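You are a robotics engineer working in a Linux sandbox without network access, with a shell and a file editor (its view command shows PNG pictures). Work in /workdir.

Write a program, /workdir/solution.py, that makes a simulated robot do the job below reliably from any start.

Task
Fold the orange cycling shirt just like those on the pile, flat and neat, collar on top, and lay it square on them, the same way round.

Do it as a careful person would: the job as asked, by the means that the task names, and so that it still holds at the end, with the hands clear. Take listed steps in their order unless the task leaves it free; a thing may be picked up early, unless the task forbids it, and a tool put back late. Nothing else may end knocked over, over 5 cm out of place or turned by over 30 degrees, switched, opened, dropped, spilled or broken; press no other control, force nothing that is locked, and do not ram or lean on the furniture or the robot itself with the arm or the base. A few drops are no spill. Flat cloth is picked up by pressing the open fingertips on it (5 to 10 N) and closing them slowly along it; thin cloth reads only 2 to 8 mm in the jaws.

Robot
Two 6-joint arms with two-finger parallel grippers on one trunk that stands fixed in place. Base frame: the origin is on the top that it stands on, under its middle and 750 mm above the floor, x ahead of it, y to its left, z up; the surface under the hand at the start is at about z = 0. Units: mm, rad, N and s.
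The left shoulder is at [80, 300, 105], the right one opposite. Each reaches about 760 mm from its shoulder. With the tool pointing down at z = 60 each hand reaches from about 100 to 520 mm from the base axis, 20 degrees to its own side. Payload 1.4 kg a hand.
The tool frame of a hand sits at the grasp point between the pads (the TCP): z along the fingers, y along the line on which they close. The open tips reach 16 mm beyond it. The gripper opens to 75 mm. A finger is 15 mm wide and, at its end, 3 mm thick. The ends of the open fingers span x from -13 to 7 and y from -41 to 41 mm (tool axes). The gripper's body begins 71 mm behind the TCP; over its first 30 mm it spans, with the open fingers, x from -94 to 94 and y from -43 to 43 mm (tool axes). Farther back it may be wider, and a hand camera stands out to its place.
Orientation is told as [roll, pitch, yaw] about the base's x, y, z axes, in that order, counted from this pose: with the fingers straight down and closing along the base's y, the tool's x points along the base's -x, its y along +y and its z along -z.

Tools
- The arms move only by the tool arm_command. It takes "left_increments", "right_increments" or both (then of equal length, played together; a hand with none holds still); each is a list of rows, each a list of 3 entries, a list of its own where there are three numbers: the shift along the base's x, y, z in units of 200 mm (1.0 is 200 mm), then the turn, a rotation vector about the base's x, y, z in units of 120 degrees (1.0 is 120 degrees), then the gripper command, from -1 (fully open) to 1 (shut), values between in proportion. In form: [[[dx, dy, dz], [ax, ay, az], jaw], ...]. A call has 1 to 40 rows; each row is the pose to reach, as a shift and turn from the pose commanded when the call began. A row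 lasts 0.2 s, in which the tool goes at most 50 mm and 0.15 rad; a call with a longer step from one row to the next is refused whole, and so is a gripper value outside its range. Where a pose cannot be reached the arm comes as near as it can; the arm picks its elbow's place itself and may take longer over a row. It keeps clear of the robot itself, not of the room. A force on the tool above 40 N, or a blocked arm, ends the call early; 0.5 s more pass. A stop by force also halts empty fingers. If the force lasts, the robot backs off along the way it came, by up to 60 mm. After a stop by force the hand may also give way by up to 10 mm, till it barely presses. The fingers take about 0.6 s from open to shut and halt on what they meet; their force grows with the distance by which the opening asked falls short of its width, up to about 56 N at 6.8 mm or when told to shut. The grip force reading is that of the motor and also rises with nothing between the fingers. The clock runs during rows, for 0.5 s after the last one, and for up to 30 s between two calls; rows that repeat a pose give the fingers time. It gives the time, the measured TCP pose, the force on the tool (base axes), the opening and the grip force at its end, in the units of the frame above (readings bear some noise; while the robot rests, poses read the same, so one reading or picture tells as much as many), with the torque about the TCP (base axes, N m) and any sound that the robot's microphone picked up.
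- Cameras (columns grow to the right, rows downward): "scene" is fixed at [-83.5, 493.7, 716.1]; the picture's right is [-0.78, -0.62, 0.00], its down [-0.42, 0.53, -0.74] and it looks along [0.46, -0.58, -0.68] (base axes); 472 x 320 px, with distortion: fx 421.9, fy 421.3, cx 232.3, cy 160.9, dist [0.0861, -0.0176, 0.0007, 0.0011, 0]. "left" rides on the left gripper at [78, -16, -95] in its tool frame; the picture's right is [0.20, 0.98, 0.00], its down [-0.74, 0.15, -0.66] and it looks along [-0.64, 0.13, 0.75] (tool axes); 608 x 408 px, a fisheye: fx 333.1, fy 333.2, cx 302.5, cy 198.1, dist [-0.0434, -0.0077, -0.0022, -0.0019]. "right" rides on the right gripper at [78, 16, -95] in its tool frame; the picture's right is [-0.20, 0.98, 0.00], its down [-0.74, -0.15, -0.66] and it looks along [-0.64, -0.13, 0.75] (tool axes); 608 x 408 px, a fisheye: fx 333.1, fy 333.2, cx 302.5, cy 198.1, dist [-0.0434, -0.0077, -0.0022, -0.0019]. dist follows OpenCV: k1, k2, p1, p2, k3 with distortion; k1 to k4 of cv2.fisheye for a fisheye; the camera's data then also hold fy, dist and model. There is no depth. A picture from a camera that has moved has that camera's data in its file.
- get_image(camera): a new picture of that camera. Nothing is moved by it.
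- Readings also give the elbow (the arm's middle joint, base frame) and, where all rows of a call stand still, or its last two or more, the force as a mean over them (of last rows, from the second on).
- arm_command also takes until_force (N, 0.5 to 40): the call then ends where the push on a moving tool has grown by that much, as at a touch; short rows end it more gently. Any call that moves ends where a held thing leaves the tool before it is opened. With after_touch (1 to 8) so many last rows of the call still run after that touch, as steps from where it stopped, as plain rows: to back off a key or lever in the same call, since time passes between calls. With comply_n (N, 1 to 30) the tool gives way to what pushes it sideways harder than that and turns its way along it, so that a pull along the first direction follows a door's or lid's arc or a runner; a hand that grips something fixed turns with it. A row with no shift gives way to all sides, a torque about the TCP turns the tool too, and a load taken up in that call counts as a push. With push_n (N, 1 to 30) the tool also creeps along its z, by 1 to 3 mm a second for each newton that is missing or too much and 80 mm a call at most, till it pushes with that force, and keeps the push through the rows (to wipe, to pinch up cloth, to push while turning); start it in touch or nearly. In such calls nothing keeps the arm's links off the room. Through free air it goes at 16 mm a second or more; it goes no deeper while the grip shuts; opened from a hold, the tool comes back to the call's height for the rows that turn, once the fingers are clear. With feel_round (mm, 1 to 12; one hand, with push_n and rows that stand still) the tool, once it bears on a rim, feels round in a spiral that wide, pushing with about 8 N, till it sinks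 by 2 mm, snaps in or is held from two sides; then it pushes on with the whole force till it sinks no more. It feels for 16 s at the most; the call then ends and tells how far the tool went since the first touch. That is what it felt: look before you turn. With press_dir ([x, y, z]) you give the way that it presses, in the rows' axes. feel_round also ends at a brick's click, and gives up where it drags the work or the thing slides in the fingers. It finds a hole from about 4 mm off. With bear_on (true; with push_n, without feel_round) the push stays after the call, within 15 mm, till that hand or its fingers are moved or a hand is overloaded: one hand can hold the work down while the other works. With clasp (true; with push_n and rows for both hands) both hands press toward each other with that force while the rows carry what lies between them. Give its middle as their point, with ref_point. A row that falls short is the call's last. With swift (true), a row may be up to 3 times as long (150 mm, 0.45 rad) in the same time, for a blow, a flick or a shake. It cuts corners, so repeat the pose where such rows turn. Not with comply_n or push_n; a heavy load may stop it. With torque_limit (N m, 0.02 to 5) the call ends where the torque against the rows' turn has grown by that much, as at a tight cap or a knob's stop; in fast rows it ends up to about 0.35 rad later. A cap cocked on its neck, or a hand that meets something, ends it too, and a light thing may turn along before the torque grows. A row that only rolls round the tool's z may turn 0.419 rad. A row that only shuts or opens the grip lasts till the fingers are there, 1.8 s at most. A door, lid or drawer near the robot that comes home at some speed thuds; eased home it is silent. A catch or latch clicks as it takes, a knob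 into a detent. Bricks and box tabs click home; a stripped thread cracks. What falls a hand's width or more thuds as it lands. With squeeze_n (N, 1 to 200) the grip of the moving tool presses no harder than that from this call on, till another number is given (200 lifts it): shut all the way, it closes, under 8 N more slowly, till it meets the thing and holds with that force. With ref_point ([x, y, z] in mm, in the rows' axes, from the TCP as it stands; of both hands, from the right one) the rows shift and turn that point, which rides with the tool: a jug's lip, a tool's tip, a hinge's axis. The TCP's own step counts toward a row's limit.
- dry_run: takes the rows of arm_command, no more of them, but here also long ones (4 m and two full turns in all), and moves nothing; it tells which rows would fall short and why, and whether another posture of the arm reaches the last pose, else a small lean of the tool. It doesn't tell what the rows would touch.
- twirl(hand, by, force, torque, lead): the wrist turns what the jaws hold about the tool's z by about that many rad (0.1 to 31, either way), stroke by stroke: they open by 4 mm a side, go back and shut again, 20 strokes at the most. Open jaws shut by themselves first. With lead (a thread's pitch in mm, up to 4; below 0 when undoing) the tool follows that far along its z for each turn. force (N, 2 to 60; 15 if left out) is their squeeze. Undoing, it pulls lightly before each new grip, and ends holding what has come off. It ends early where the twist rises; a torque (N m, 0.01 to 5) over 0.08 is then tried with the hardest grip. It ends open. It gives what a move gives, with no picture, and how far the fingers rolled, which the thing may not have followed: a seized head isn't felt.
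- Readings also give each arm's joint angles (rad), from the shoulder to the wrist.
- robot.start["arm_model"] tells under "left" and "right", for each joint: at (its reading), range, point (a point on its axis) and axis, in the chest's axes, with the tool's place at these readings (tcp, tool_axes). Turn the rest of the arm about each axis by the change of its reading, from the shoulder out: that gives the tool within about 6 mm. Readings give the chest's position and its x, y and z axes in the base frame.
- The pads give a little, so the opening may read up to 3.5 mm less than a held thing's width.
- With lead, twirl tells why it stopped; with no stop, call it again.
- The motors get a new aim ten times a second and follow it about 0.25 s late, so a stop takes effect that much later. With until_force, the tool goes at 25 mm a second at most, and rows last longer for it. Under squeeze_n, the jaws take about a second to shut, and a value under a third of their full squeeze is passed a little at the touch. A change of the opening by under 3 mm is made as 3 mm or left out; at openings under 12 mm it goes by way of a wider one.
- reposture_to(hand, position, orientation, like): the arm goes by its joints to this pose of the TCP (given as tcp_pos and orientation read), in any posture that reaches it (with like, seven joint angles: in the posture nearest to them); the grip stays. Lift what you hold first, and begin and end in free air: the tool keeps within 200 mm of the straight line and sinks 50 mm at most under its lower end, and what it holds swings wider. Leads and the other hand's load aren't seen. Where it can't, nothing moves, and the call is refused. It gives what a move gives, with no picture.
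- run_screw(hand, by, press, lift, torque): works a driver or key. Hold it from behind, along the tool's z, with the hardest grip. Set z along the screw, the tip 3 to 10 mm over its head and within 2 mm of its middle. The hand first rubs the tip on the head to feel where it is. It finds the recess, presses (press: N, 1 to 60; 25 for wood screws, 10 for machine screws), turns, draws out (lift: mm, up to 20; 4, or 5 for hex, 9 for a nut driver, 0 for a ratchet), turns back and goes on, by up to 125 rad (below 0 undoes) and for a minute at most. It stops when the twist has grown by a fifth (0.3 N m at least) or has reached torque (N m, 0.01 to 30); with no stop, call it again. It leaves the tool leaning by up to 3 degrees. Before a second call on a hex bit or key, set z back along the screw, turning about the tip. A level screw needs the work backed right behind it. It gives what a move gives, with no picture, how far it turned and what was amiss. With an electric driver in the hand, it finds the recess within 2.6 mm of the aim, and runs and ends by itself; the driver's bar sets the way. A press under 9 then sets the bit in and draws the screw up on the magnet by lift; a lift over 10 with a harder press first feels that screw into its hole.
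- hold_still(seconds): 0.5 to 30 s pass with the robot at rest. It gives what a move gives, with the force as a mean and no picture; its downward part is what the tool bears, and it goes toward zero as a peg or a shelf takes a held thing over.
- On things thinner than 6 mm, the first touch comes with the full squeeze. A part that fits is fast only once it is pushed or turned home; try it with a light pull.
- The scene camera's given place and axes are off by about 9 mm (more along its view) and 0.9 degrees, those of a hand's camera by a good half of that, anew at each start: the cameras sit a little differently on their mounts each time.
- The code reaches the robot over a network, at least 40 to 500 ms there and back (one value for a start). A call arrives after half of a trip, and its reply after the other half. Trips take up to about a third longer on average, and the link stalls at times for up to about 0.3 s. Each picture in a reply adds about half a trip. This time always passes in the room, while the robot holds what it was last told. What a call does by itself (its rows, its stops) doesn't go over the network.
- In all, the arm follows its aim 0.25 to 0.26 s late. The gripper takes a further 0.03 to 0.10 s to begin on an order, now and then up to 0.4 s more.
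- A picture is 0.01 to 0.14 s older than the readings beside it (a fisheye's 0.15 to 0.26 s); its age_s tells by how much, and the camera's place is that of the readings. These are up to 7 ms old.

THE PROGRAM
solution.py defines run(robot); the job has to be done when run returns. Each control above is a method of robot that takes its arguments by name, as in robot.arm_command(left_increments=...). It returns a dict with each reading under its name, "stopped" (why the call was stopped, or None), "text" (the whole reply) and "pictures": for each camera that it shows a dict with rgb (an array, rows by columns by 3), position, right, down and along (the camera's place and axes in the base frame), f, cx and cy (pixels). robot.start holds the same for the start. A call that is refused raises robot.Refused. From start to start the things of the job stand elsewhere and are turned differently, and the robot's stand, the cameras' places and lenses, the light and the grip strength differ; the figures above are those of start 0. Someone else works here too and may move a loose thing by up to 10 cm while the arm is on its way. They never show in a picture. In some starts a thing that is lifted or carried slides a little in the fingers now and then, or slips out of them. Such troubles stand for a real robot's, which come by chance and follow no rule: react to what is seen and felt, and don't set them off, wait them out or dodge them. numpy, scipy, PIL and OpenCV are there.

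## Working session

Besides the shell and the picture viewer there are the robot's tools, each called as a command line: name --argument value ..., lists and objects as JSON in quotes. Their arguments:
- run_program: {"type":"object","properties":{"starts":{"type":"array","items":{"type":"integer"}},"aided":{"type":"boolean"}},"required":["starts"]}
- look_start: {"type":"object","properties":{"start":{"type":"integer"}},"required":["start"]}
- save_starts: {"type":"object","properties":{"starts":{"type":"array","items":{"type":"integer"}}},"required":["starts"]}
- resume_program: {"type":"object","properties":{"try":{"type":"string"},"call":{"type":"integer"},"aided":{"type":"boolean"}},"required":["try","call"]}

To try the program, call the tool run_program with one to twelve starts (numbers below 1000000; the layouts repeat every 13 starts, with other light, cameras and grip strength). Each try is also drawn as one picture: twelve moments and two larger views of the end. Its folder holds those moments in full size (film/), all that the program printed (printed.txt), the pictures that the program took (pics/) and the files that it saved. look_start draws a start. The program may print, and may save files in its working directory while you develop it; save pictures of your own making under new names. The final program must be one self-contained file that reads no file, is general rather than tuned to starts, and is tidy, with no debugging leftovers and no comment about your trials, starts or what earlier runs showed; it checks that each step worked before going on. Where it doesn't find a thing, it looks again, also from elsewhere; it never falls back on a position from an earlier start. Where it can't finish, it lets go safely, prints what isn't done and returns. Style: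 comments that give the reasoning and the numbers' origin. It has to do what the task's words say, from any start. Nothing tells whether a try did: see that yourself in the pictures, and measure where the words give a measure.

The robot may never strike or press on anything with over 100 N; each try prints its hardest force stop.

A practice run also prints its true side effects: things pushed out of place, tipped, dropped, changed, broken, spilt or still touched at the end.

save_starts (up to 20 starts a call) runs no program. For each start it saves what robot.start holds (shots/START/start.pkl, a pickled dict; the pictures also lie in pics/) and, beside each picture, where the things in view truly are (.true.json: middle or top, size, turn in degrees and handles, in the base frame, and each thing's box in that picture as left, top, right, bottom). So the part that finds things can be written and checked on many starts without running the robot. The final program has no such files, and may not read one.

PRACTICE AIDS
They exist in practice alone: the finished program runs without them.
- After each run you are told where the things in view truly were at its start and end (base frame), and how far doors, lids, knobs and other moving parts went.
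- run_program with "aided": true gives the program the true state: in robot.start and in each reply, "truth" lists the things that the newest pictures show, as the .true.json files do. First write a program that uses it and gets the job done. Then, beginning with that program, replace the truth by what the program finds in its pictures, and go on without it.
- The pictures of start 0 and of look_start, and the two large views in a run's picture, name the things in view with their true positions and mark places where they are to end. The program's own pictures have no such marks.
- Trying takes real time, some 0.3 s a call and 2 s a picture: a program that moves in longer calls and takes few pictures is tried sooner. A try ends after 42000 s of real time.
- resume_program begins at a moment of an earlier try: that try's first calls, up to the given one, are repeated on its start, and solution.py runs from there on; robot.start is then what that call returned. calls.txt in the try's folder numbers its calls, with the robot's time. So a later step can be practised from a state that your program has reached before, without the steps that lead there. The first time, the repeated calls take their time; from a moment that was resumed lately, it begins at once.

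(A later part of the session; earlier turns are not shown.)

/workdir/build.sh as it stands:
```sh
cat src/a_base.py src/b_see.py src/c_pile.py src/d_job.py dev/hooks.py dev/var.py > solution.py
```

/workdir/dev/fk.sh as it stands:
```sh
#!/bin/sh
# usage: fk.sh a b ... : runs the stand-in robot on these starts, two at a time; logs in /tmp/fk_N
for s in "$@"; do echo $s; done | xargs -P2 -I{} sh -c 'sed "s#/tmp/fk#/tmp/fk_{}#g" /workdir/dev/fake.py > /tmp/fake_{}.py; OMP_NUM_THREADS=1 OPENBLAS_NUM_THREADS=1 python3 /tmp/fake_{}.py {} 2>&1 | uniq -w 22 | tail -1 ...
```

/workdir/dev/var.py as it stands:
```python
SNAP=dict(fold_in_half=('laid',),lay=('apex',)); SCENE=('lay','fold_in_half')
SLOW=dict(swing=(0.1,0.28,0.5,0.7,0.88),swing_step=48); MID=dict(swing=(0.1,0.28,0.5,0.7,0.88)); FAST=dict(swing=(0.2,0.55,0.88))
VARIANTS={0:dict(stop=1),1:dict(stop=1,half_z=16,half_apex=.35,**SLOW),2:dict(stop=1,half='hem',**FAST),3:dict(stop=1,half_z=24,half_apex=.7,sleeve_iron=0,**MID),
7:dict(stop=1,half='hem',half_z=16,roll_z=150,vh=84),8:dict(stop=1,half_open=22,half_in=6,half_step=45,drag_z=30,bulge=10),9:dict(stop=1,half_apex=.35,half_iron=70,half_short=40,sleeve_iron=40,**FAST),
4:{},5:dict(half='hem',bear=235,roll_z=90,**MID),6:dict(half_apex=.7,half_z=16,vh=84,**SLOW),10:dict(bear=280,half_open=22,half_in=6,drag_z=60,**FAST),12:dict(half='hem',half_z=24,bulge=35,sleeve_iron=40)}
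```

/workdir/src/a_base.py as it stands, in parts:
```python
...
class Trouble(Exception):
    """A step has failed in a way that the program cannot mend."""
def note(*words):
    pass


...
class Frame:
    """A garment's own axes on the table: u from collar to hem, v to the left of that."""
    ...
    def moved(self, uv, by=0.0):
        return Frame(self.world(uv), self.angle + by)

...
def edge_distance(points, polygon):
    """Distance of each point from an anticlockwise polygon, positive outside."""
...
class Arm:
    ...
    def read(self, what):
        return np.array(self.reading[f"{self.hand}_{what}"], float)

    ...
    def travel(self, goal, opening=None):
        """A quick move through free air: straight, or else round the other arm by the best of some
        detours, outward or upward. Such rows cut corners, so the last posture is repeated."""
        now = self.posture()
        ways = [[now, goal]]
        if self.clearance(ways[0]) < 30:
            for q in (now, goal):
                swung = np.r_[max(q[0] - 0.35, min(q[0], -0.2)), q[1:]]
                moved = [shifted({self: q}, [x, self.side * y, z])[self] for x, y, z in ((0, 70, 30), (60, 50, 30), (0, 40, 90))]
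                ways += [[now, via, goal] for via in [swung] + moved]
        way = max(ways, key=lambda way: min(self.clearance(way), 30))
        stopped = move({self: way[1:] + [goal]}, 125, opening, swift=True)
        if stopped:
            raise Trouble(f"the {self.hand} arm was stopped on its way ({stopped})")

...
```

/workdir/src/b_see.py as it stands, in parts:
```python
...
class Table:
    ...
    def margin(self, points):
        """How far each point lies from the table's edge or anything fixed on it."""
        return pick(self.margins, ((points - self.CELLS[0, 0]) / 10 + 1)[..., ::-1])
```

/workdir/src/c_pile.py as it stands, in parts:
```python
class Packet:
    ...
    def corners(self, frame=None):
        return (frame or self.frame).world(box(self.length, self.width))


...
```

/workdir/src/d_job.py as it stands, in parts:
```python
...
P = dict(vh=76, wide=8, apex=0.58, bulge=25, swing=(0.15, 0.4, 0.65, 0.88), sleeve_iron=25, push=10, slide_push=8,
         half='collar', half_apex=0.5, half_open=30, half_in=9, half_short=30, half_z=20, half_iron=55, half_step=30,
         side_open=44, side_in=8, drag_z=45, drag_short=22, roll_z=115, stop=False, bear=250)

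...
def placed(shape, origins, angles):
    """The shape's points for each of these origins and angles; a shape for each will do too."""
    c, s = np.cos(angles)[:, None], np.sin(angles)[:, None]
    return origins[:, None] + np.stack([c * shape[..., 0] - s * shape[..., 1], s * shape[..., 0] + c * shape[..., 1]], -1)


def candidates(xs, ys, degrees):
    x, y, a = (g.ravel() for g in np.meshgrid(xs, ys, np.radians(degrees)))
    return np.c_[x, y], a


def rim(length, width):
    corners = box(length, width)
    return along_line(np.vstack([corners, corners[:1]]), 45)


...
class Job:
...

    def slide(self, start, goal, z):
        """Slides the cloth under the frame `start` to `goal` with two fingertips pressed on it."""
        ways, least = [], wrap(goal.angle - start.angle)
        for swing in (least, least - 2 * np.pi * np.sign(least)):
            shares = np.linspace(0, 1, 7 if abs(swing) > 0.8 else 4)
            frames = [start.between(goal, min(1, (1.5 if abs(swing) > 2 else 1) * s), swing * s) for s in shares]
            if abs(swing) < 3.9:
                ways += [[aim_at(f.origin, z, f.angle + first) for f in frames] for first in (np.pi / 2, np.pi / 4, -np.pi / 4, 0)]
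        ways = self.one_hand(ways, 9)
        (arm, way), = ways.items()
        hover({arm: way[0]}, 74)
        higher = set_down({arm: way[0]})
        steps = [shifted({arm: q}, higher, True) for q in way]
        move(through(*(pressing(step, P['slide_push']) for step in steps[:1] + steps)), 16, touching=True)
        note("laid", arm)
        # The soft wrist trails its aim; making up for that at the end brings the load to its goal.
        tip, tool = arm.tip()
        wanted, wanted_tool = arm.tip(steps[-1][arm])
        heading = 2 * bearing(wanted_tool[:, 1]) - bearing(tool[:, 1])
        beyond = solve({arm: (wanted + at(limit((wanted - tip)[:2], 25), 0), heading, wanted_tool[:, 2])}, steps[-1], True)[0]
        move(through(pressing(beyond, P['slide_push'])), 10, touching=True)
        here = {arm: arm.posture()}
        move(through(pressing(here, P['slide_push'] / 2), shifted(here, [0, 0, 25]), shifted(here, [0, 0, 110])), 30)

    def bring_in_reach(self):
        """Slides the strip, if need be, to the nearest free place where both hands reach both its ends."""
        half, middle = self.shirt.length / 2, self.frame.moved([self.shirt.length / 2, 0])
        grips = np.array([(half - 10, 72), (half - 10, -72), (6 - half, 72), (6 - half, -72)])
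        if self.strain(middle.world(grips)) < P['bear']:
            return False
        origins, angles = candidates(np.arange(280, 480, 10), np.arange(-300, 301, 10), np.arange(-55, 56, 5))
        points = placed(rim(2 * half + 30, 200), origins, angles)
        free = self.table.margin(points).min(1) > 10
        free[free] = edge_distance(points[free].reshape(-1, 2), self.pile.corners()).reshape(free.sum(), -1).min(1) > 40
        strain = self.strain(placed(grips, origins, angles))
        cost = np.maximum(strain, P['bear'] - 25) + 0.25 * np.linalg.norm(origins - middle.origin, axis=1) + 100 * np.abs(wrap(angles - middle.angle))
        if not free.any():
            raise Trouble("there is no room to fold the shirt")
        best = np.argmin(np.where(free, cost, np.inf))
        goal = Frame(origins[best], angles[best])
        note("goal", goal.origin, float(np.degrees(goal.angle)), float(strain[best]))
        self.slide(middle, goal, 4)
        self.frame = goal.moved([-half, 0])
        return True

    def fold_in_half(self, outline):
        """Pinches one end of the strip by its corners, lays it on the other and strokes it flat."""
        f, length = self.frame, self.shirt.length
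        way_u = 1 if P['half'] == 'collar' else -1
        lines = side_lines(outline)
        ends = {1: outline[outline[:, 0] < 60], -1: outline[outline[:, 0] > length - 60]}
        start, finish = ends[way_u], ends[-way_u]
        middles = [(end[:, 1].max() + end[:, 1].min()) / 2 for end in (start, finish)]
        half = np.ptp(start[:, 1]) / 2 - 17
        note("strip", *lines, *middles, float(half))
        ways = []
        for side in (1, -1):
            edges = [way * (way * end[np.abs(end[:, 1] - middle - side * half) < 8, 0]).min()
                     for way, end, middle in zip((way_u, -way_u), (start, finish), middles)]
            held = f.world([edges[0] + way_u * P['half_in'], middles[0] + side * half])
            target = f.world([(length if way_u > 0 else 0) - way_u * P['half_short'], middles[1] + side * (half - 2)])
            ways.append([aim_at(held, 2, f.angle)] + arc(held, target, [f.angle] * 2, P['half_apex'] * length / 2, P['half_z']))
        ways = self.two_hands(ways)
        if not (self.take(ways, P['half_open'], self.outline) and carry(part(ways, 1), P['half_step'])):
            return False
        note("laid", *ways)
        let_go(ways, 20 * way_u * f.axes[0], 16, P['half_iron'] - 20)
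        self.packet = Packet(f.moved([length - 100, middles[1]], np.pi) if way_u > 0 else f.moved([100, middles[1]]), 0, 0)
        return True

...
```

```bash
cd /workdir && python3 - <<'E'
p='src/d_job.py'; s=open(p).read()
def cut(s,a,b,new):
    i=s.index(a); j=s.index(b,i); return s[:i]+new+s[j:]
s=s.replace("def slide(self, start, goal, z):","def slide(self, start, goal, z, firsts=(np.pi / 2, np.pi / 4, -np.pi / 4, 0)):").replace("for first in (np.pi / 2, np.pi / 4, -np.pi / 4, 0)]","for first in firsts]")
s=cut(s,"    def bring_in_reach(","    def fold_in_half(",'''    def bring_in_reach(self):
        """Slides the strip, if need be, to the nearest free place where both hands reach both its ends."""
        half, middle = self.shirt.length / 2, self.frame.moved([self.shirt.length / 2, 0])

        def strain(origins, angles):
            grips = placed(np.array([(u, v) for u in (6 - half, half - 10) for v in (74, -74)]), origins, angles)
            # Over a shoulder, the gripper's rail stands out 85 mm toward the mast; and the right arm swings little outward.
            rails = placed(np.array([(-80 - half, 74), (-80 - half, -74)]), origins, angles)
            x, y = (grips[:, 1] - self.arms[1].base).T
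            return np.max([self.strain(grips), P['bear'] + 2 * (52 - np.linalg.norm(rails, axis=-1).min(1)), P['bear'] - y - 0.28 * x], axis=0)

        if strain(middle.origin[None], np.array([middle.angle]))[0] < P['bear']:
            return False
        origins, angles = candidates(np.arange(280, 480, 10), np.arange(-300, 301, 10), np.degrees(middle.angle) + np.arange(-40, 41, 5))
        points = placed(rim(2 * half + 10, 200), origins, angles)
        free = self.table.margin(points).min(1) > 0
        free[free] = edge_distance(points[free].reshape(-1, 2), self.pile.corners()).reshape(free.sum(), -1).min(1) > 40
        if not free.any():
            raise Trouble("there is no room to fold the shirt")
        origins, angles = origins[free], angles[free]
        cost = np.maximum(strain(origins, angles), P['bear'] - 35) + 0.2 * np.linalg.norm(origins - middle.origin, axis=1) + 60 * np.abs(angles - middle.angle)
        goal = Frame(origins[np.argmin(cost)], angles[np.argmin(cost)])
        note("goal", middle.origin, float(np.degrees(middle.angle)), goal.origin, float(np.degrees(goal.angle)), float(cost.min()))
        self.slide(middle, goal, 4, (0, 0.4, -0.4))
        self.frame = goal.moved([-half, 0])
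        return True

''')
s=s.replace("bear=250)","bear=235)")
open(p,'w').write(s)
p='src/a_base.py'; s=open(p).read()
s=s.replace("((0, 70, 30), (60, 50, 30), (0, 40, 90))","((0, 70, 30), (60, 50, 30), (0, 40, 90), (0, 170, 30))")
open(p,'w').write(s)
E
sed -i 's/bear=280,//; s/bear=235,//' dev/var.py; sh build.sh && time sh dev/fk.sh 1 4 9 5 8 10 6 7 3 12
```

```text
start 4 sim 182 cpu 21.0 r0.0 r2.2 GOAL [ 433.4  -221.56] 50.82 [ 400. -130.] 50.82 221.12 r0.0 lr21.6 GOAL [430. -90.] 40.17 [282.06 124.58] r0.0 r0.0 lr8.2
start 1 sim 189 cpu 23.1 l6.6 l2.8 GOAL [309.75  32.4 ] -0.75 [310.   0.] -0.75 206.48 l0.0 lr22.2 GOAL [380. -50.] 11.14 [344.87 204.81] l2.4 GOAL [  3. 300.   0.] [344.87 204.81] 11.14 l2.2 l0.0 lr11.1
start 5 sim 170 cpu 15.1 r0.0 r0.0 GOAL [ 419.15 -241.52] 46.26 [ 400. -130.] 46.26 223.04 r0.0 lr39.5 r0.0 lr37.4
   !!! arms close 14 lay 6 17 False
   !!! arms close 16 lay 7 17 False
   !!! arms close 14 lay 8 17 False
   !!! arms close 16 lay 9 17 False
   !!! arms close 14 lay 10 17 False
   !!! arms close 16 lay 11 17 False
   !!! arms close 14 lay 12 17 False
   !!! arms close 16 lay 13 17 False
   !!! arms close 14 lay 14 17 False
   !!! arms close 16 lay 15 17 False
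   !!! arms close 14 lay 16 17 False
start 9 sim 187 cpu 21.7 l5.7 l0.0 GOAL [300.99  53.73] -3.96 [300.  10.] 1.04 213.99 l0.0 lr34.4 GOAL [300. -70.] 355.05 [313.69 188.63] l0.0 GOAL [  3. 210.   0.] [313.69 188.63] -4.95 l0.0 l0.0 lr11.7
start 10 sim 180 cpu 18.8 r0.0 r5.0 GOAL [ 458.07 -262.61] 38.71 [ 400. -130.] 38.71 228.95 r0.0 lr15.3 GOAL [420. -70.] 49.11 [264.08 142.98] r0.0 r0.0 lr8.0
   !!! arms close 16 lay 8 18 False
   !!! arms close 15 lay 9 18 False
   !!! arms close 16 lay 10 18 False
   !!! arms close 15 lay 11 18 False
   !!! arms close 16 lay 12 18 False
   !!! arms close 15 lay 13 18 False
   !!! arms close 16 lay 14 18 False
   !!! arms close 15 lay 15 18 False
   !!! arms close 16 lay 16 18 False
   !!! arms close 15 lay 17 18 False
   !!! arms close 18 lay 0 6 False
start 8 sim 189 cpu 25.1 l4.6 r3.1 GOAL [297.04 -11.36] 5.77 [300.   0.] 0.77 207.58 r0.0 lr50.7 GOAL [390. -60.] 368.14 [344.17 191.64] r0.0 GOAL [  3. 210.   1.] [344.17 191.64] 8.14 l0.0 l0.0 lr14.0
   !!! arms close 14 fold_in_half 6 17 False
   !!! arms close 16 fold_in_half 7 17 False
   !!! arms close 14 fold_in_half 8 17 False
   !!! arms close 16 fold_in_half 9 17 False
   !!! arms close 14 fold_in_half 10 17 False
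   !!! arms close 16 fold_in_half 11 17 False
   !!! arms close 14 fold_in_half 12 17 False
   !!! arms close 16 fold_in_half 13 17 False
   !!! arms close 14 fold_in_half 14 17 False
   !!! arms close 16 fold_in_half 15 17 False
   !!! arms close 14 fold_in_half 16 17 False
start 6 sim 183 cpu 15.7 r0.0 r14.1 GOAL [ 507.89 -321.68] 13.62 [ 420. -160.] 23.62 252.52 r0.0 lr13.2 GOAL [ 430. -100.] 47.06 [269.37 106.3 ] r5.3 r0.0 lr8.4
   !!! arms close 17 fold_in_half 14 17 False
   !!! arms close 15 lay 2 11 True
   !!! arms close 7 lay 3 11 True
start 7 sim 188 cpu 20.5 l5.4 r8.6 lr14.1 GOAL [250. -70.] 351.45 [278.5  187.34] l0.0 GOAL [ 0. 80.  0.] [354.   445.72] -24.02 l0.0 GOAL [  3. 270.   1.] [278.22 186.93] -8.54 l8.1 l0.0 lr12.8
   !!! arms close 12 lay 7 17 False
   !!! arms close 10 lay 8 17 False
   !!! arms close 12 lay 9 17 False
   !!! arms close 10 lay 10 17 False
   !!! arms close 12 lay 11 17 False
   !!! arms close 10 lay 12 17 False
   !!! arms close 12 lay 13 17 False
   !!! arms close 10 lay 14 17 False
   !!! arms close 12 lay 15 17 False
   !!! arms close 10 lay 16 17 False
   !!! arms close 15 lay 0 5 False
start 3 sim 180 cpu 19.5 l5.7 r0.0 lr20.3 GOAL [150. 120.] 257.58 [426.25 180.86] l0.0 GOAL [  0. 330.  -4.] [426.25 180.86] -102.42 l0.0 l0.0 lr9.6
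start 12 sim 174 cpu 15.2 r0.0 r0.0 GOAL [ 426.95 -230.66] 50.86 [ 400. -130.] 50.86 222.92 r0.0 lr38.8 r0.0 lr43.6
real	1m42.424s
user	3m18.861s
sys	0m1.637s
```

```bash
cd /workdir; ls; wc -l src/*.py dev/hooks.py dev/var.py; cat src/a_base.py
```

```text
build.sh
dev
log.txt
old
pics
runs
shots
solution.py
src
start0
views.pkl
  390 src/a_base.py
  220 src/b_see.py
   75 src/c_pile.py
  621 src/d_job.py
   80 dev/hooks.py
    5 dev/var.py
 1391 total
import itertools

import cv2
import numpy as np
from scipy.ndimage import map_coordinates
from scipy.optimize import least_squares
from scipy.spatial import cKDTree
from scipy.spatial.transform import Rotation

HANDS = ("left", "right")
DOWN = np.diag([-1.0, 1.0, -1.0])   # tool axes at orientation [0, 0, 0]
TIP = np.array([-3.0, 0.0, 16.0])   # middle of the fingertips in the tool frame
OPENING = 75.0


class Trouble(Exception):
    """A step has failed in a way that the program cannot mend."""


def note(*words):
    pass


# ---------------------------------------------------------------- geometry

def unit(v):
    v = np.asarray(v, float)
    return v / (np.linalg.norm(v) + 1e-12)


def turn(vector):
    return Rotation.from_rotvec(vector).as_matrix()


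def turn_vector(matrix):
    return Rotation.from_matrix(matrix).as_rotvec()


def bearing(v):
    return np.arctan2(v[1], v[0])


def toward(angle):
    return np.array([np.cos(angle), np.sin(angle)])


def wrap(angle):
    return (angle + np.pi) % (2 * np.pi) - np.pi


def at(xy, z):
    return np.array([xy[0], xy[1], z], float)


def normal(v):
    return np.array([-v[1], v[0]])


def limit(v, most):
    return v * min(1.0, most / (np.linalg.norm(v) + 1e-12))


class Frame:
    """A garment's own axes on the table: u from collar to hem, v to the left of that."""

    def __init__(self, origin, angle):
        self.origin, self.angle = np.array(origin, float), float(angle)
        self.axes = np.array([toward(angle), toward(angle + np.pi / 2)])

    def world(self, uv):
        return self.origin + np.asarray(uv, float) @ self.axes

    def local(self, xy):
        return (np.asarray(xy, float) - self.origin) @ self.axes.T

    def moved(self, uv, by=0.0):
        return Frame(self.world(uv), self.angle + by)

    def seen(self, other):
        """The shift and turn that lead from this frame to the other."""
        return self.local(other.origin), wrap(other.angle - self.angle)

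    def between(self, other, share, turned):
        return Frame(self.origin + (other.origin - self.origin) * share, self.angle + turned)


def edge_distance(points, polygon):
    """Distance of each point from an anticlockwise polygon, positive outside."""
    side = np.roll(polygon, -1, 0) - polygon
    d = points[:, None] - polygon
    t = np.clip((d * side).sum(-1) / (side * side).sum(-1), 0, 1)
    r = d - t[..., None] * side
    i = (r * r).sum(-1).argmin(1)
    r, side = r[np.arange(len(points)), i], side[i]
    return np.hypot(*r.T) * np.sign(r[:, 0] * side[:, 1] - r[:, 1] * side[:, 0])


def box(length, width):
    return np.array([(-1, -1), (1, -1), (1, 1), (-1, 1)]) * [length / 2, width / 2]


def along_line(corners, step=4.0):
    """Evenly spaced points on a line through the given corners."""
    corners = np.asarray(corners, float)
    s = np.r_[0, np.cumsum(np.linalg.norm(np.diff(corners, axis=0), axis=1))]
    t = np.linspace(0, s[-1], max(2, int(s[-1] / step)))
    return np.c_[np.interp(t, s, corners[:, 0]), np.interp(t, s, corners[:, 1])]


# ---------------------------------------------------------------- the arms

def aim_at(xy, z, heading, lean=(0, 0)):
    """A goal for the fingertips: their place, the bearing along which they close and the way they point."""
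    return at(xy, z), heading, unit(at(lean, -1))


class Arm:
    """One arm: its kinematics and the errors of its readings.

    Postures (q) are true joint angles, that is readings plus `offsets`; only `move`
    turns them into commands."""

    JOINTS = [0, 1, 3, 4, 5, 6]     # the third entry of the readings is no joint
    STIFFNESS = np.array([80, 80, 80, 10, 10, 10.0])    # N m per rad
    # Spheres that wrap the base, the upper arm, the forearm, the wrist and the hand, fitted to the
    # places where dry_run reports that one arm meets the other. The hand's are given in tool axes.
    HAND = np.array([(-75, 0, -108), (-42, 52, -102), (-42, -52, -102), (88, 24, -112), (42, 15, -110), (-15, 0, -50.0), TIP])
    RADII = np.array([57, 55, 55, 55, 55, 45, 45, 32, 46, 33, 33, 14, 11, 11, 9, 8, 15, 5])

    def __init__(self, robot, hand):
        self.robot, self.hand, self.reading, self.other = robot, hand, robot.start, None
        self.side = 1 if hand == "left" else -1     # the arms are mirror images
        model = robot.start["arm_model"][hand]
        chest = np.array(robot.start["chest position"], float)
        self.q0 = np.array(model["at"])[self.JOINTS]
        self.points = np.array(model["point"])[self.JOINTS] + chest
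        self.axes = np.array([unit(a) for a in np.array(model["axis"])[self.JOINTS]])
        self.cross = np.array([np.cross(np.eye(3), a) for a in self.axes])
        self.tcp0 = np.array(model["tcp"]) + chest
        self.tool0 = Rotation.from_matrix(np.array(model["tool_axes"]).T).as_matrix()
        self.base = self.points[0, :2]
        ranges = np.array(model["range"])[self.JOINTS]
        self.low, self.high = ranges[:, 0] + 0.08, ranges[:, 1] - 0.08
        self.low[2] = 0.75          # a nearly straight arm follows its aim badly
        if hand == "right":
            self.low[0] = -0.36     # a bicycle's handlebar overhangs the table beside this elbow
        self.offsets = np.zeros(6)
        self.mount = np.zeros(6)    # the camera's turn and shift on its mount, in tool axes
        self.aim, self.opening = self.read_pose(), OPENING
        picture = robot.start["pictures"][hand]
        place, tool = self.aim
        self.lens = {k: v for k, v in picture.items() if k != "rgb"}
        self.camera = tool.T @ (picture["position"] - place)
        self.camera_axes = np.array([picture["right"], picture["down"], picture["along"]]) @ tool

    def read(self, what):
        return np.array(self.reading[f"{self.hand}_{what}"], float)

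    def read_pose(self):
        return self.read("tcp_pos"), Rotation.from_euler("xyz", self.read("orientation")).as_matrix() @ DOWN

    def posture(self):
        return self.read("joint angles")[self.JOINTS] + self.offsets

    def reach(self, xy):
        return np.linalg.norm(np.asarray(xy) - self.base, axis=-1)

    def chain(self, q):
        """TCP, tool axes, and a point and the axis of each joint."""
        R, t, points, axes = np.eye(3), np.zeros(3), [], []
        for point, axis, K, d in zip(self.points, self.axes, self.cross, q - self.q0):
            points.append(R @ point + t)
            axes.append(R @ axis)
            step = np.eye(3) + np.sin(d) * K + (1 - np.cos(d)) * K @ K
            t, R = t + R @ (point - step @ point), R @ step
        return R @ self.tcp0 + t, R @ self.tool0, np.array(points), np.array(axes)

    def tip(self, q=None):
        place, tool = self.chain(self.posture() if q is None else q)[:2]
        return place + tool @ TIP, tool

    def spheres(self, place, tool, points, axes):
        shoulder, elbow, forearm, wrist = points[1:5]
        ahead, outward = unit(forearm - elbow), self.side * axes[4]
        crank = elbow + 89 * np.cross(ahead, axes[2])
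        return np.vstack([at(self.base, 40), np.linspace(shoulder, elbow, 4), crank, (crank + forearm) / 2 - 35 * ahead,
                          forearm - 70 * ahead, (2 * forearm + wrist) / 3, wrist + 31 * outward, wrist - 38 * outward,
                          place + self.HAND * [1, -self.side, 1] @ tool.T])

    def misfit(self, q, goal, level):
        """How badly a posture meets a goal, and the middles of the arm's spheres.

        The place counts most; the fingers point as asked where reach and room allow. `level`
        keeps both tips equally high, or as unequally as the goal has them, as a pinch needs."""
        place, tool, points, axes = self.chain(q)
        elbow, spheres = points[2], self.spheres(place, tool, points, axes)
        camera, rails = place + tool @ self.camera, [place + tool @ [-3, y, -84] for y in (-85, 85)]
        # Clearances from the arm's base and the mast at which dry_run finds the body free, plus
        # 8 mm; and the camera and the gripper's rail stay 35 mm over what the fingertips touch.
        floor = min(goal[0][2], 60) + 35
        crowding = [115 - self.reach(camera[:2]), 52 - np.hypot(*camera[:2]), floor + 5 - camera[2]]
        crowding += [max(36 - np.hypot(*r[:2]), 75 - self.reach(r[:2]), floor - r[2]) for r in rails]
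        # The elbow stays over the table, clear of the room behind it.
        crowding += [0.5 * max(0, abs(elbow[1]) - 260) - 30 - elbow[0]]
        slope = np.clip(goal[2][:2] @ toward(goal[1]), -0.2, 0.2)
        return np.r_[3 * (place + tool @ TIP - goal[0]), 40 * wrap(bearing(tool[:, 1]) - goal[1]), 20 * (tool[:, 2] - goal[2]),
                     (150 if level else 0) * (tool[2, 1] - slope), np.maximum(crowding, 0)], spheres

    def guess(self, goal):
        azimuth = bearing(goal[0][:2] - self.base)
        return np.r_[-self.side * azimuth, self.q0[1:5], -self.side * wrap(azimuth + np.pi / 2 - goal[1])]

    def pressed(self, q, newtons):
        """The aim that makes the soft joints press the fingertips straight down from posture q."""
        _, _, points, axes = self.chain(q)
        torques = np.cross(axes, self.tip(q)[0] - points)[:, 2] * -newtons / 1000
        return q + torques / self.STIFFNESS

    def aimed_posture(self):
        q = self.posture() - self.offsets
        for _ in range(6):
            place, tool, points, axes = self.chain(q)
            J = np.vstack([np.cross(axes, place - points).T, 200 * axes.T])
            error = np.r_[self.aim[0] - place, 200 * turn_vector(self.aim[1] @ tool.T)]
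            q = q + np.linalg.solve(J.T @ J + 10 * np.eye(6), J.T @ error)
        return q + self.offsets

    def row_count(self, a, b, step, swing):
        """How many rows lead from posture a to b, each of `step` mm and `swing` rad at most."""
        poses = [self.chain(a + (b - a) * f)[:2] for f in np.linspace(0, 1, 9)]
        return int(np.ceil(8 * max(max(np.linalg.norm(p[0] - o[0]) / step, np.linalg.norm(turn_vector(p[1] @ o[1].T)) / swing)
                                   for o, p in zip(poses, poses[1:]))))

    def clearance(self, way):
        """The least gap to the other arm, as that stands now, on a way through these postures."""
        other = self.other.spheres(*self.other.chain(self.other.posture()))
        return min(gaps(self.spheres(*self.chain(q)), other).min()
                   for a, b in zip(way, way[1:]) for q in np.linspace(a, b, 13)[1:])

    def travel(self, goal, opening=None):
        """A quick move through free air: straight, or else round the other arm by the best of some
        detours, outward or upward. Such rows cut corners, so the last posture is repeated."""
        now = self.posture()
        ways = [[now, goal]]
        if self.clearance(ways[0]) < 30:
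            for q in (now, goal):
                swung = np.r_[max(q[0] - 0.35, min(q[0], -0.2)), q[1:]]
                moved = [shifted({self: q}, [x, self.side * y, z])[self] for x, y, z in ((0, 70, 30), (60, 50, 30), (0, 40, 90), (0, 170, 30))]
                ways += [[now, via, goal] for via in [swung] + moved]
        way = max(ways, key=lambda way: min(self.clearance(way), 30))
        stopped = move({self: way[1:] + [goal]}, 125, opening, swift=True)
        if stopped:
            raise Trouble(f"the {self.hand} arm was stopped on its way ({stopped})")

    def park(self):
        """Drawn up and swung outward, out of the other arm's way and view."""
        q = np.array([max(-0.5, self.low[0] + 0.15), -0.1, 1.5, 1.3, np.pi / 2, 0.0])
        if np.abs(self.posture() - q).max() > 0.2:
            self.travel(q)

    def view_posture(self, points, side=0):
        """The high posture whose camera sees the points best. The wrist is rolled far over, to
        either `side`, since only then the camera looks down past the fingers."""
        free = free_field(self.hand, 14)
        best, now = None, self.posture()
        swings = np.arange(max(-1.0, self.low[0] + 0.1), 1.6, 0.06)
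        c, s = np.cos(swings)[:, None], -self.side * np.sin(swings)[:, None]
        x, y = (points - self.base).T
        swung = np.stack([c * x + s * y + self.base[0], c * y - s * x + self.base[1], 0 * c * x], -1)
        for shoulder, elbow in ((-0.15, 0.95), (0.0, 0.9), (0.25, 0.78), (0.1, 1.1), (0.5, 0.78)):
            for yaw, roll in ((0.55, 1.3), (0.35, 1.6), (0.3, 1.9), (0.1, 1.95), (-0.1, 1.95)):
                for way in (side,) if side else (1, -1):
                    q = np.array([0, shoulder, elbow, 1.43, np.pi / 2 - way * yaw, way * roll])
                    place, tool = self.chain(q)[:2]
                    eye = place + tool @ self.camera
                    seen = pick(free, project(self.lens, (swung - eye) @ tool @ self.camera_axes.T))
                    steep = (eye[2] / np.linalg.norm(swung - eye, axis=-1)).min(1)
                    score = 4 * seen.mean(1) + steep - 0.015 * abs(q[5] - now[5])
                    for hand_part in (eye, place + tool @ [44, 0, -165.0]):
                        dx, dy = hand_part[:2] - self.base
                        ahead = self.base[0] + c[:, 0] * dx - s[:, 0] * dy
                        score -= ahead < 170        # keeps the hand well ahead of the mast
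                    if not best or score.max() > best[0]:
                        best = score.max(), np.r_[swings[score.argmax()], q[1:]]
        return best[1]

    def picture(self):
        return View(self.robot.get_image(camera=self.hand)["pictures"][self.hand], self)

    def look(self, points, side=0):
        self.travel(self.view_posture(np.asarray(points, float), side), opening=0)
        return self.picture()


def gaps(left, right):
    return np.linalg.norm(left[:, None] - right, axis=-1) - Arm.RADII[:, None] - Arm.RADII


def solve(goals, near, level, steady=12):
    """The postures, for one arm or both, that best meet their goals, and what is left of the misfit."""
    arms = list(goals)

    def misfit(x):
        errors, spheres = zip(*(arm.misfit(q, goals[arm], level) for arm, q in zip(arms, x.reshape(-1, 6))))
        if len(arms) == 2:
            # The spheres fit to 15 mm, and each arm may stray by nearly 10.
            # Staying near the last postures keeps the way from there clear as well.
            errors += (np.maximum(32 - gaps(*spheres), 0).ravel(), steady * (x - first))
        return np.concatenate(errors)

    low, high, first = (np.concatenate(x) for x in zip(*((arm.low, arm.high, near[arm]) for arm in arms)))
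    fit = least_squares(misfit, np.clip(first, low + 1e-3, high - 1e-3), bounds=(low, high), ftol=1e-4, xtol=1e-4, max_nfev=40)
    return dict(zip(arms, fit.x.reshape(-1, 6))), np.sqrt(2 * fit.cost)


def shifted(postures, by, level=False):
    """The postures with the fingertips moved by so much (all alike, or a row for each arm) and the
    hands turned no more than they must."""
    goals = {}
    for (arm, q), step in zip(postures.items(), np.broadcast_to(by, (len(postures), 3))):
        tip, tool = arm.tip(q)
        goals[arm] = tip + step, bearing(tool[:, 1]), tool[:, 2]
    return solve(goals, postures, level)[0]


def through(*steps):
    """The ways that lead through these postures."""
    return {arm: [step[arm] for step in steps] for arm in steps[0]}


def plan(ways, level=1):
    """Each arm's postures through its goals, the first `level` of them level, with the jaws
    whichever way round suits the whole way best. Also gives the worst misfit."""
    best = None
    for flips in itertools.product((0, np.pi), repeat=len(ways)):
        steps, worst = [], 0
        for i, step in enumerate(zip(*ways.values())):
            goals = {arm: (tip, heading + flip, pointing) for arm, flip, (tip, heading, pointing) in zip(ways, flips, step)}
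            near = steps[-1] if steps else {arm: solve({arm: goal}, {arm: arm.guess(goal)}, True)[0][arm] for arm, goal in goals.items()}
            postures, cost = solve(goals, near, i < level, 12 if steps else 0)
            steps.append(postures)
            worst = max(worst, cost * (1.5 if i < level else 1))
            if best and worst > best[1]:
                break
        else:
            best = through(*steps), worst
    return best


def move(ways, step, opening=None, touching=False, swift=False):
    """Leads one arm or both through their postures, in time with each other and in rows of `step` mm
    at most. `opening` may be a list, with one for each posture. Returns why the robot stopped, or None."""
    arms = list(ways)
    now = [arm.aimed_posture() for arm in arms]
    openings = np.broadcast_to(arms[0].opening if opening is None else opening, len(ways[arms[0]]))
    jaws, rows = arms[0].opening if np.ndim(opening) else openings[0], []
    for goals, wanted in zip(zip(*ways.values()), openings):
        n = max(1, *(arm.row_count(a, b, step, 0.39 if swift else 0.13) for arm, a, b in zip(arms, now, goals)))
        rows += [([a + (b - a) * i / n for a, b in zip(now, goals)], jaws + (wanted - jaws) * i / n) for i in range(1, n + 1)]
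        now, jaws = goals, wanted
    for first in range(0, len(rows), 40):
        increments, aims = {arm.hand + "_increments": [] for arm in arms}, {}
        for postures, jaws in rows[first:first + 40]:
            for arm, q in zip(arms, postures):
                place, tool = aims[arm] = arm.chain(q - arm.offsets)[:2]
                increments[arm.hand + "_increments"].append(
                    [((place - arm.aim[0]) / 200).tolist(), (turn_vector(tool @ arm.aim[1].T) / np.radians(120)).tolist(),
                     float(np.clip(1 - 2 * jaws / OPENING, -1, 1))])
        try:
            reading = arms[0].robot.arm_command(**increments, swift=swift)
        except arms[0].robot.Refused as refusal:
            return str(refusal)
        stopped = reading["stopped"]
        for arm, (place, tool) in aims.items():
            arm.reading, arm.opening = reading, jaws
            got, got_tool = arm.read_pose()
            note("moved", arm, rows, (place, tool), swift)
            if reading["stopped"]:
                arm.aim = got, got_tool
            elif touching:
                arm.aim = place, tool
            else:
                # Joint friction explains up to 15 mm. Beyond that the robot has held the arm
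                # back, to keep it clear of itself, and has moved its aim.
                arm.aim = got + limit(place - got, 15.0), turn(limit(turn_vector(tool @ got_tool.T), 0.06)) @ got_tool
                if np.linalg.norm(place - got) > 40:
                    stopped = f"the {arm.hand} hand fell short"
        if stopped:
            return stopped
    return None
```

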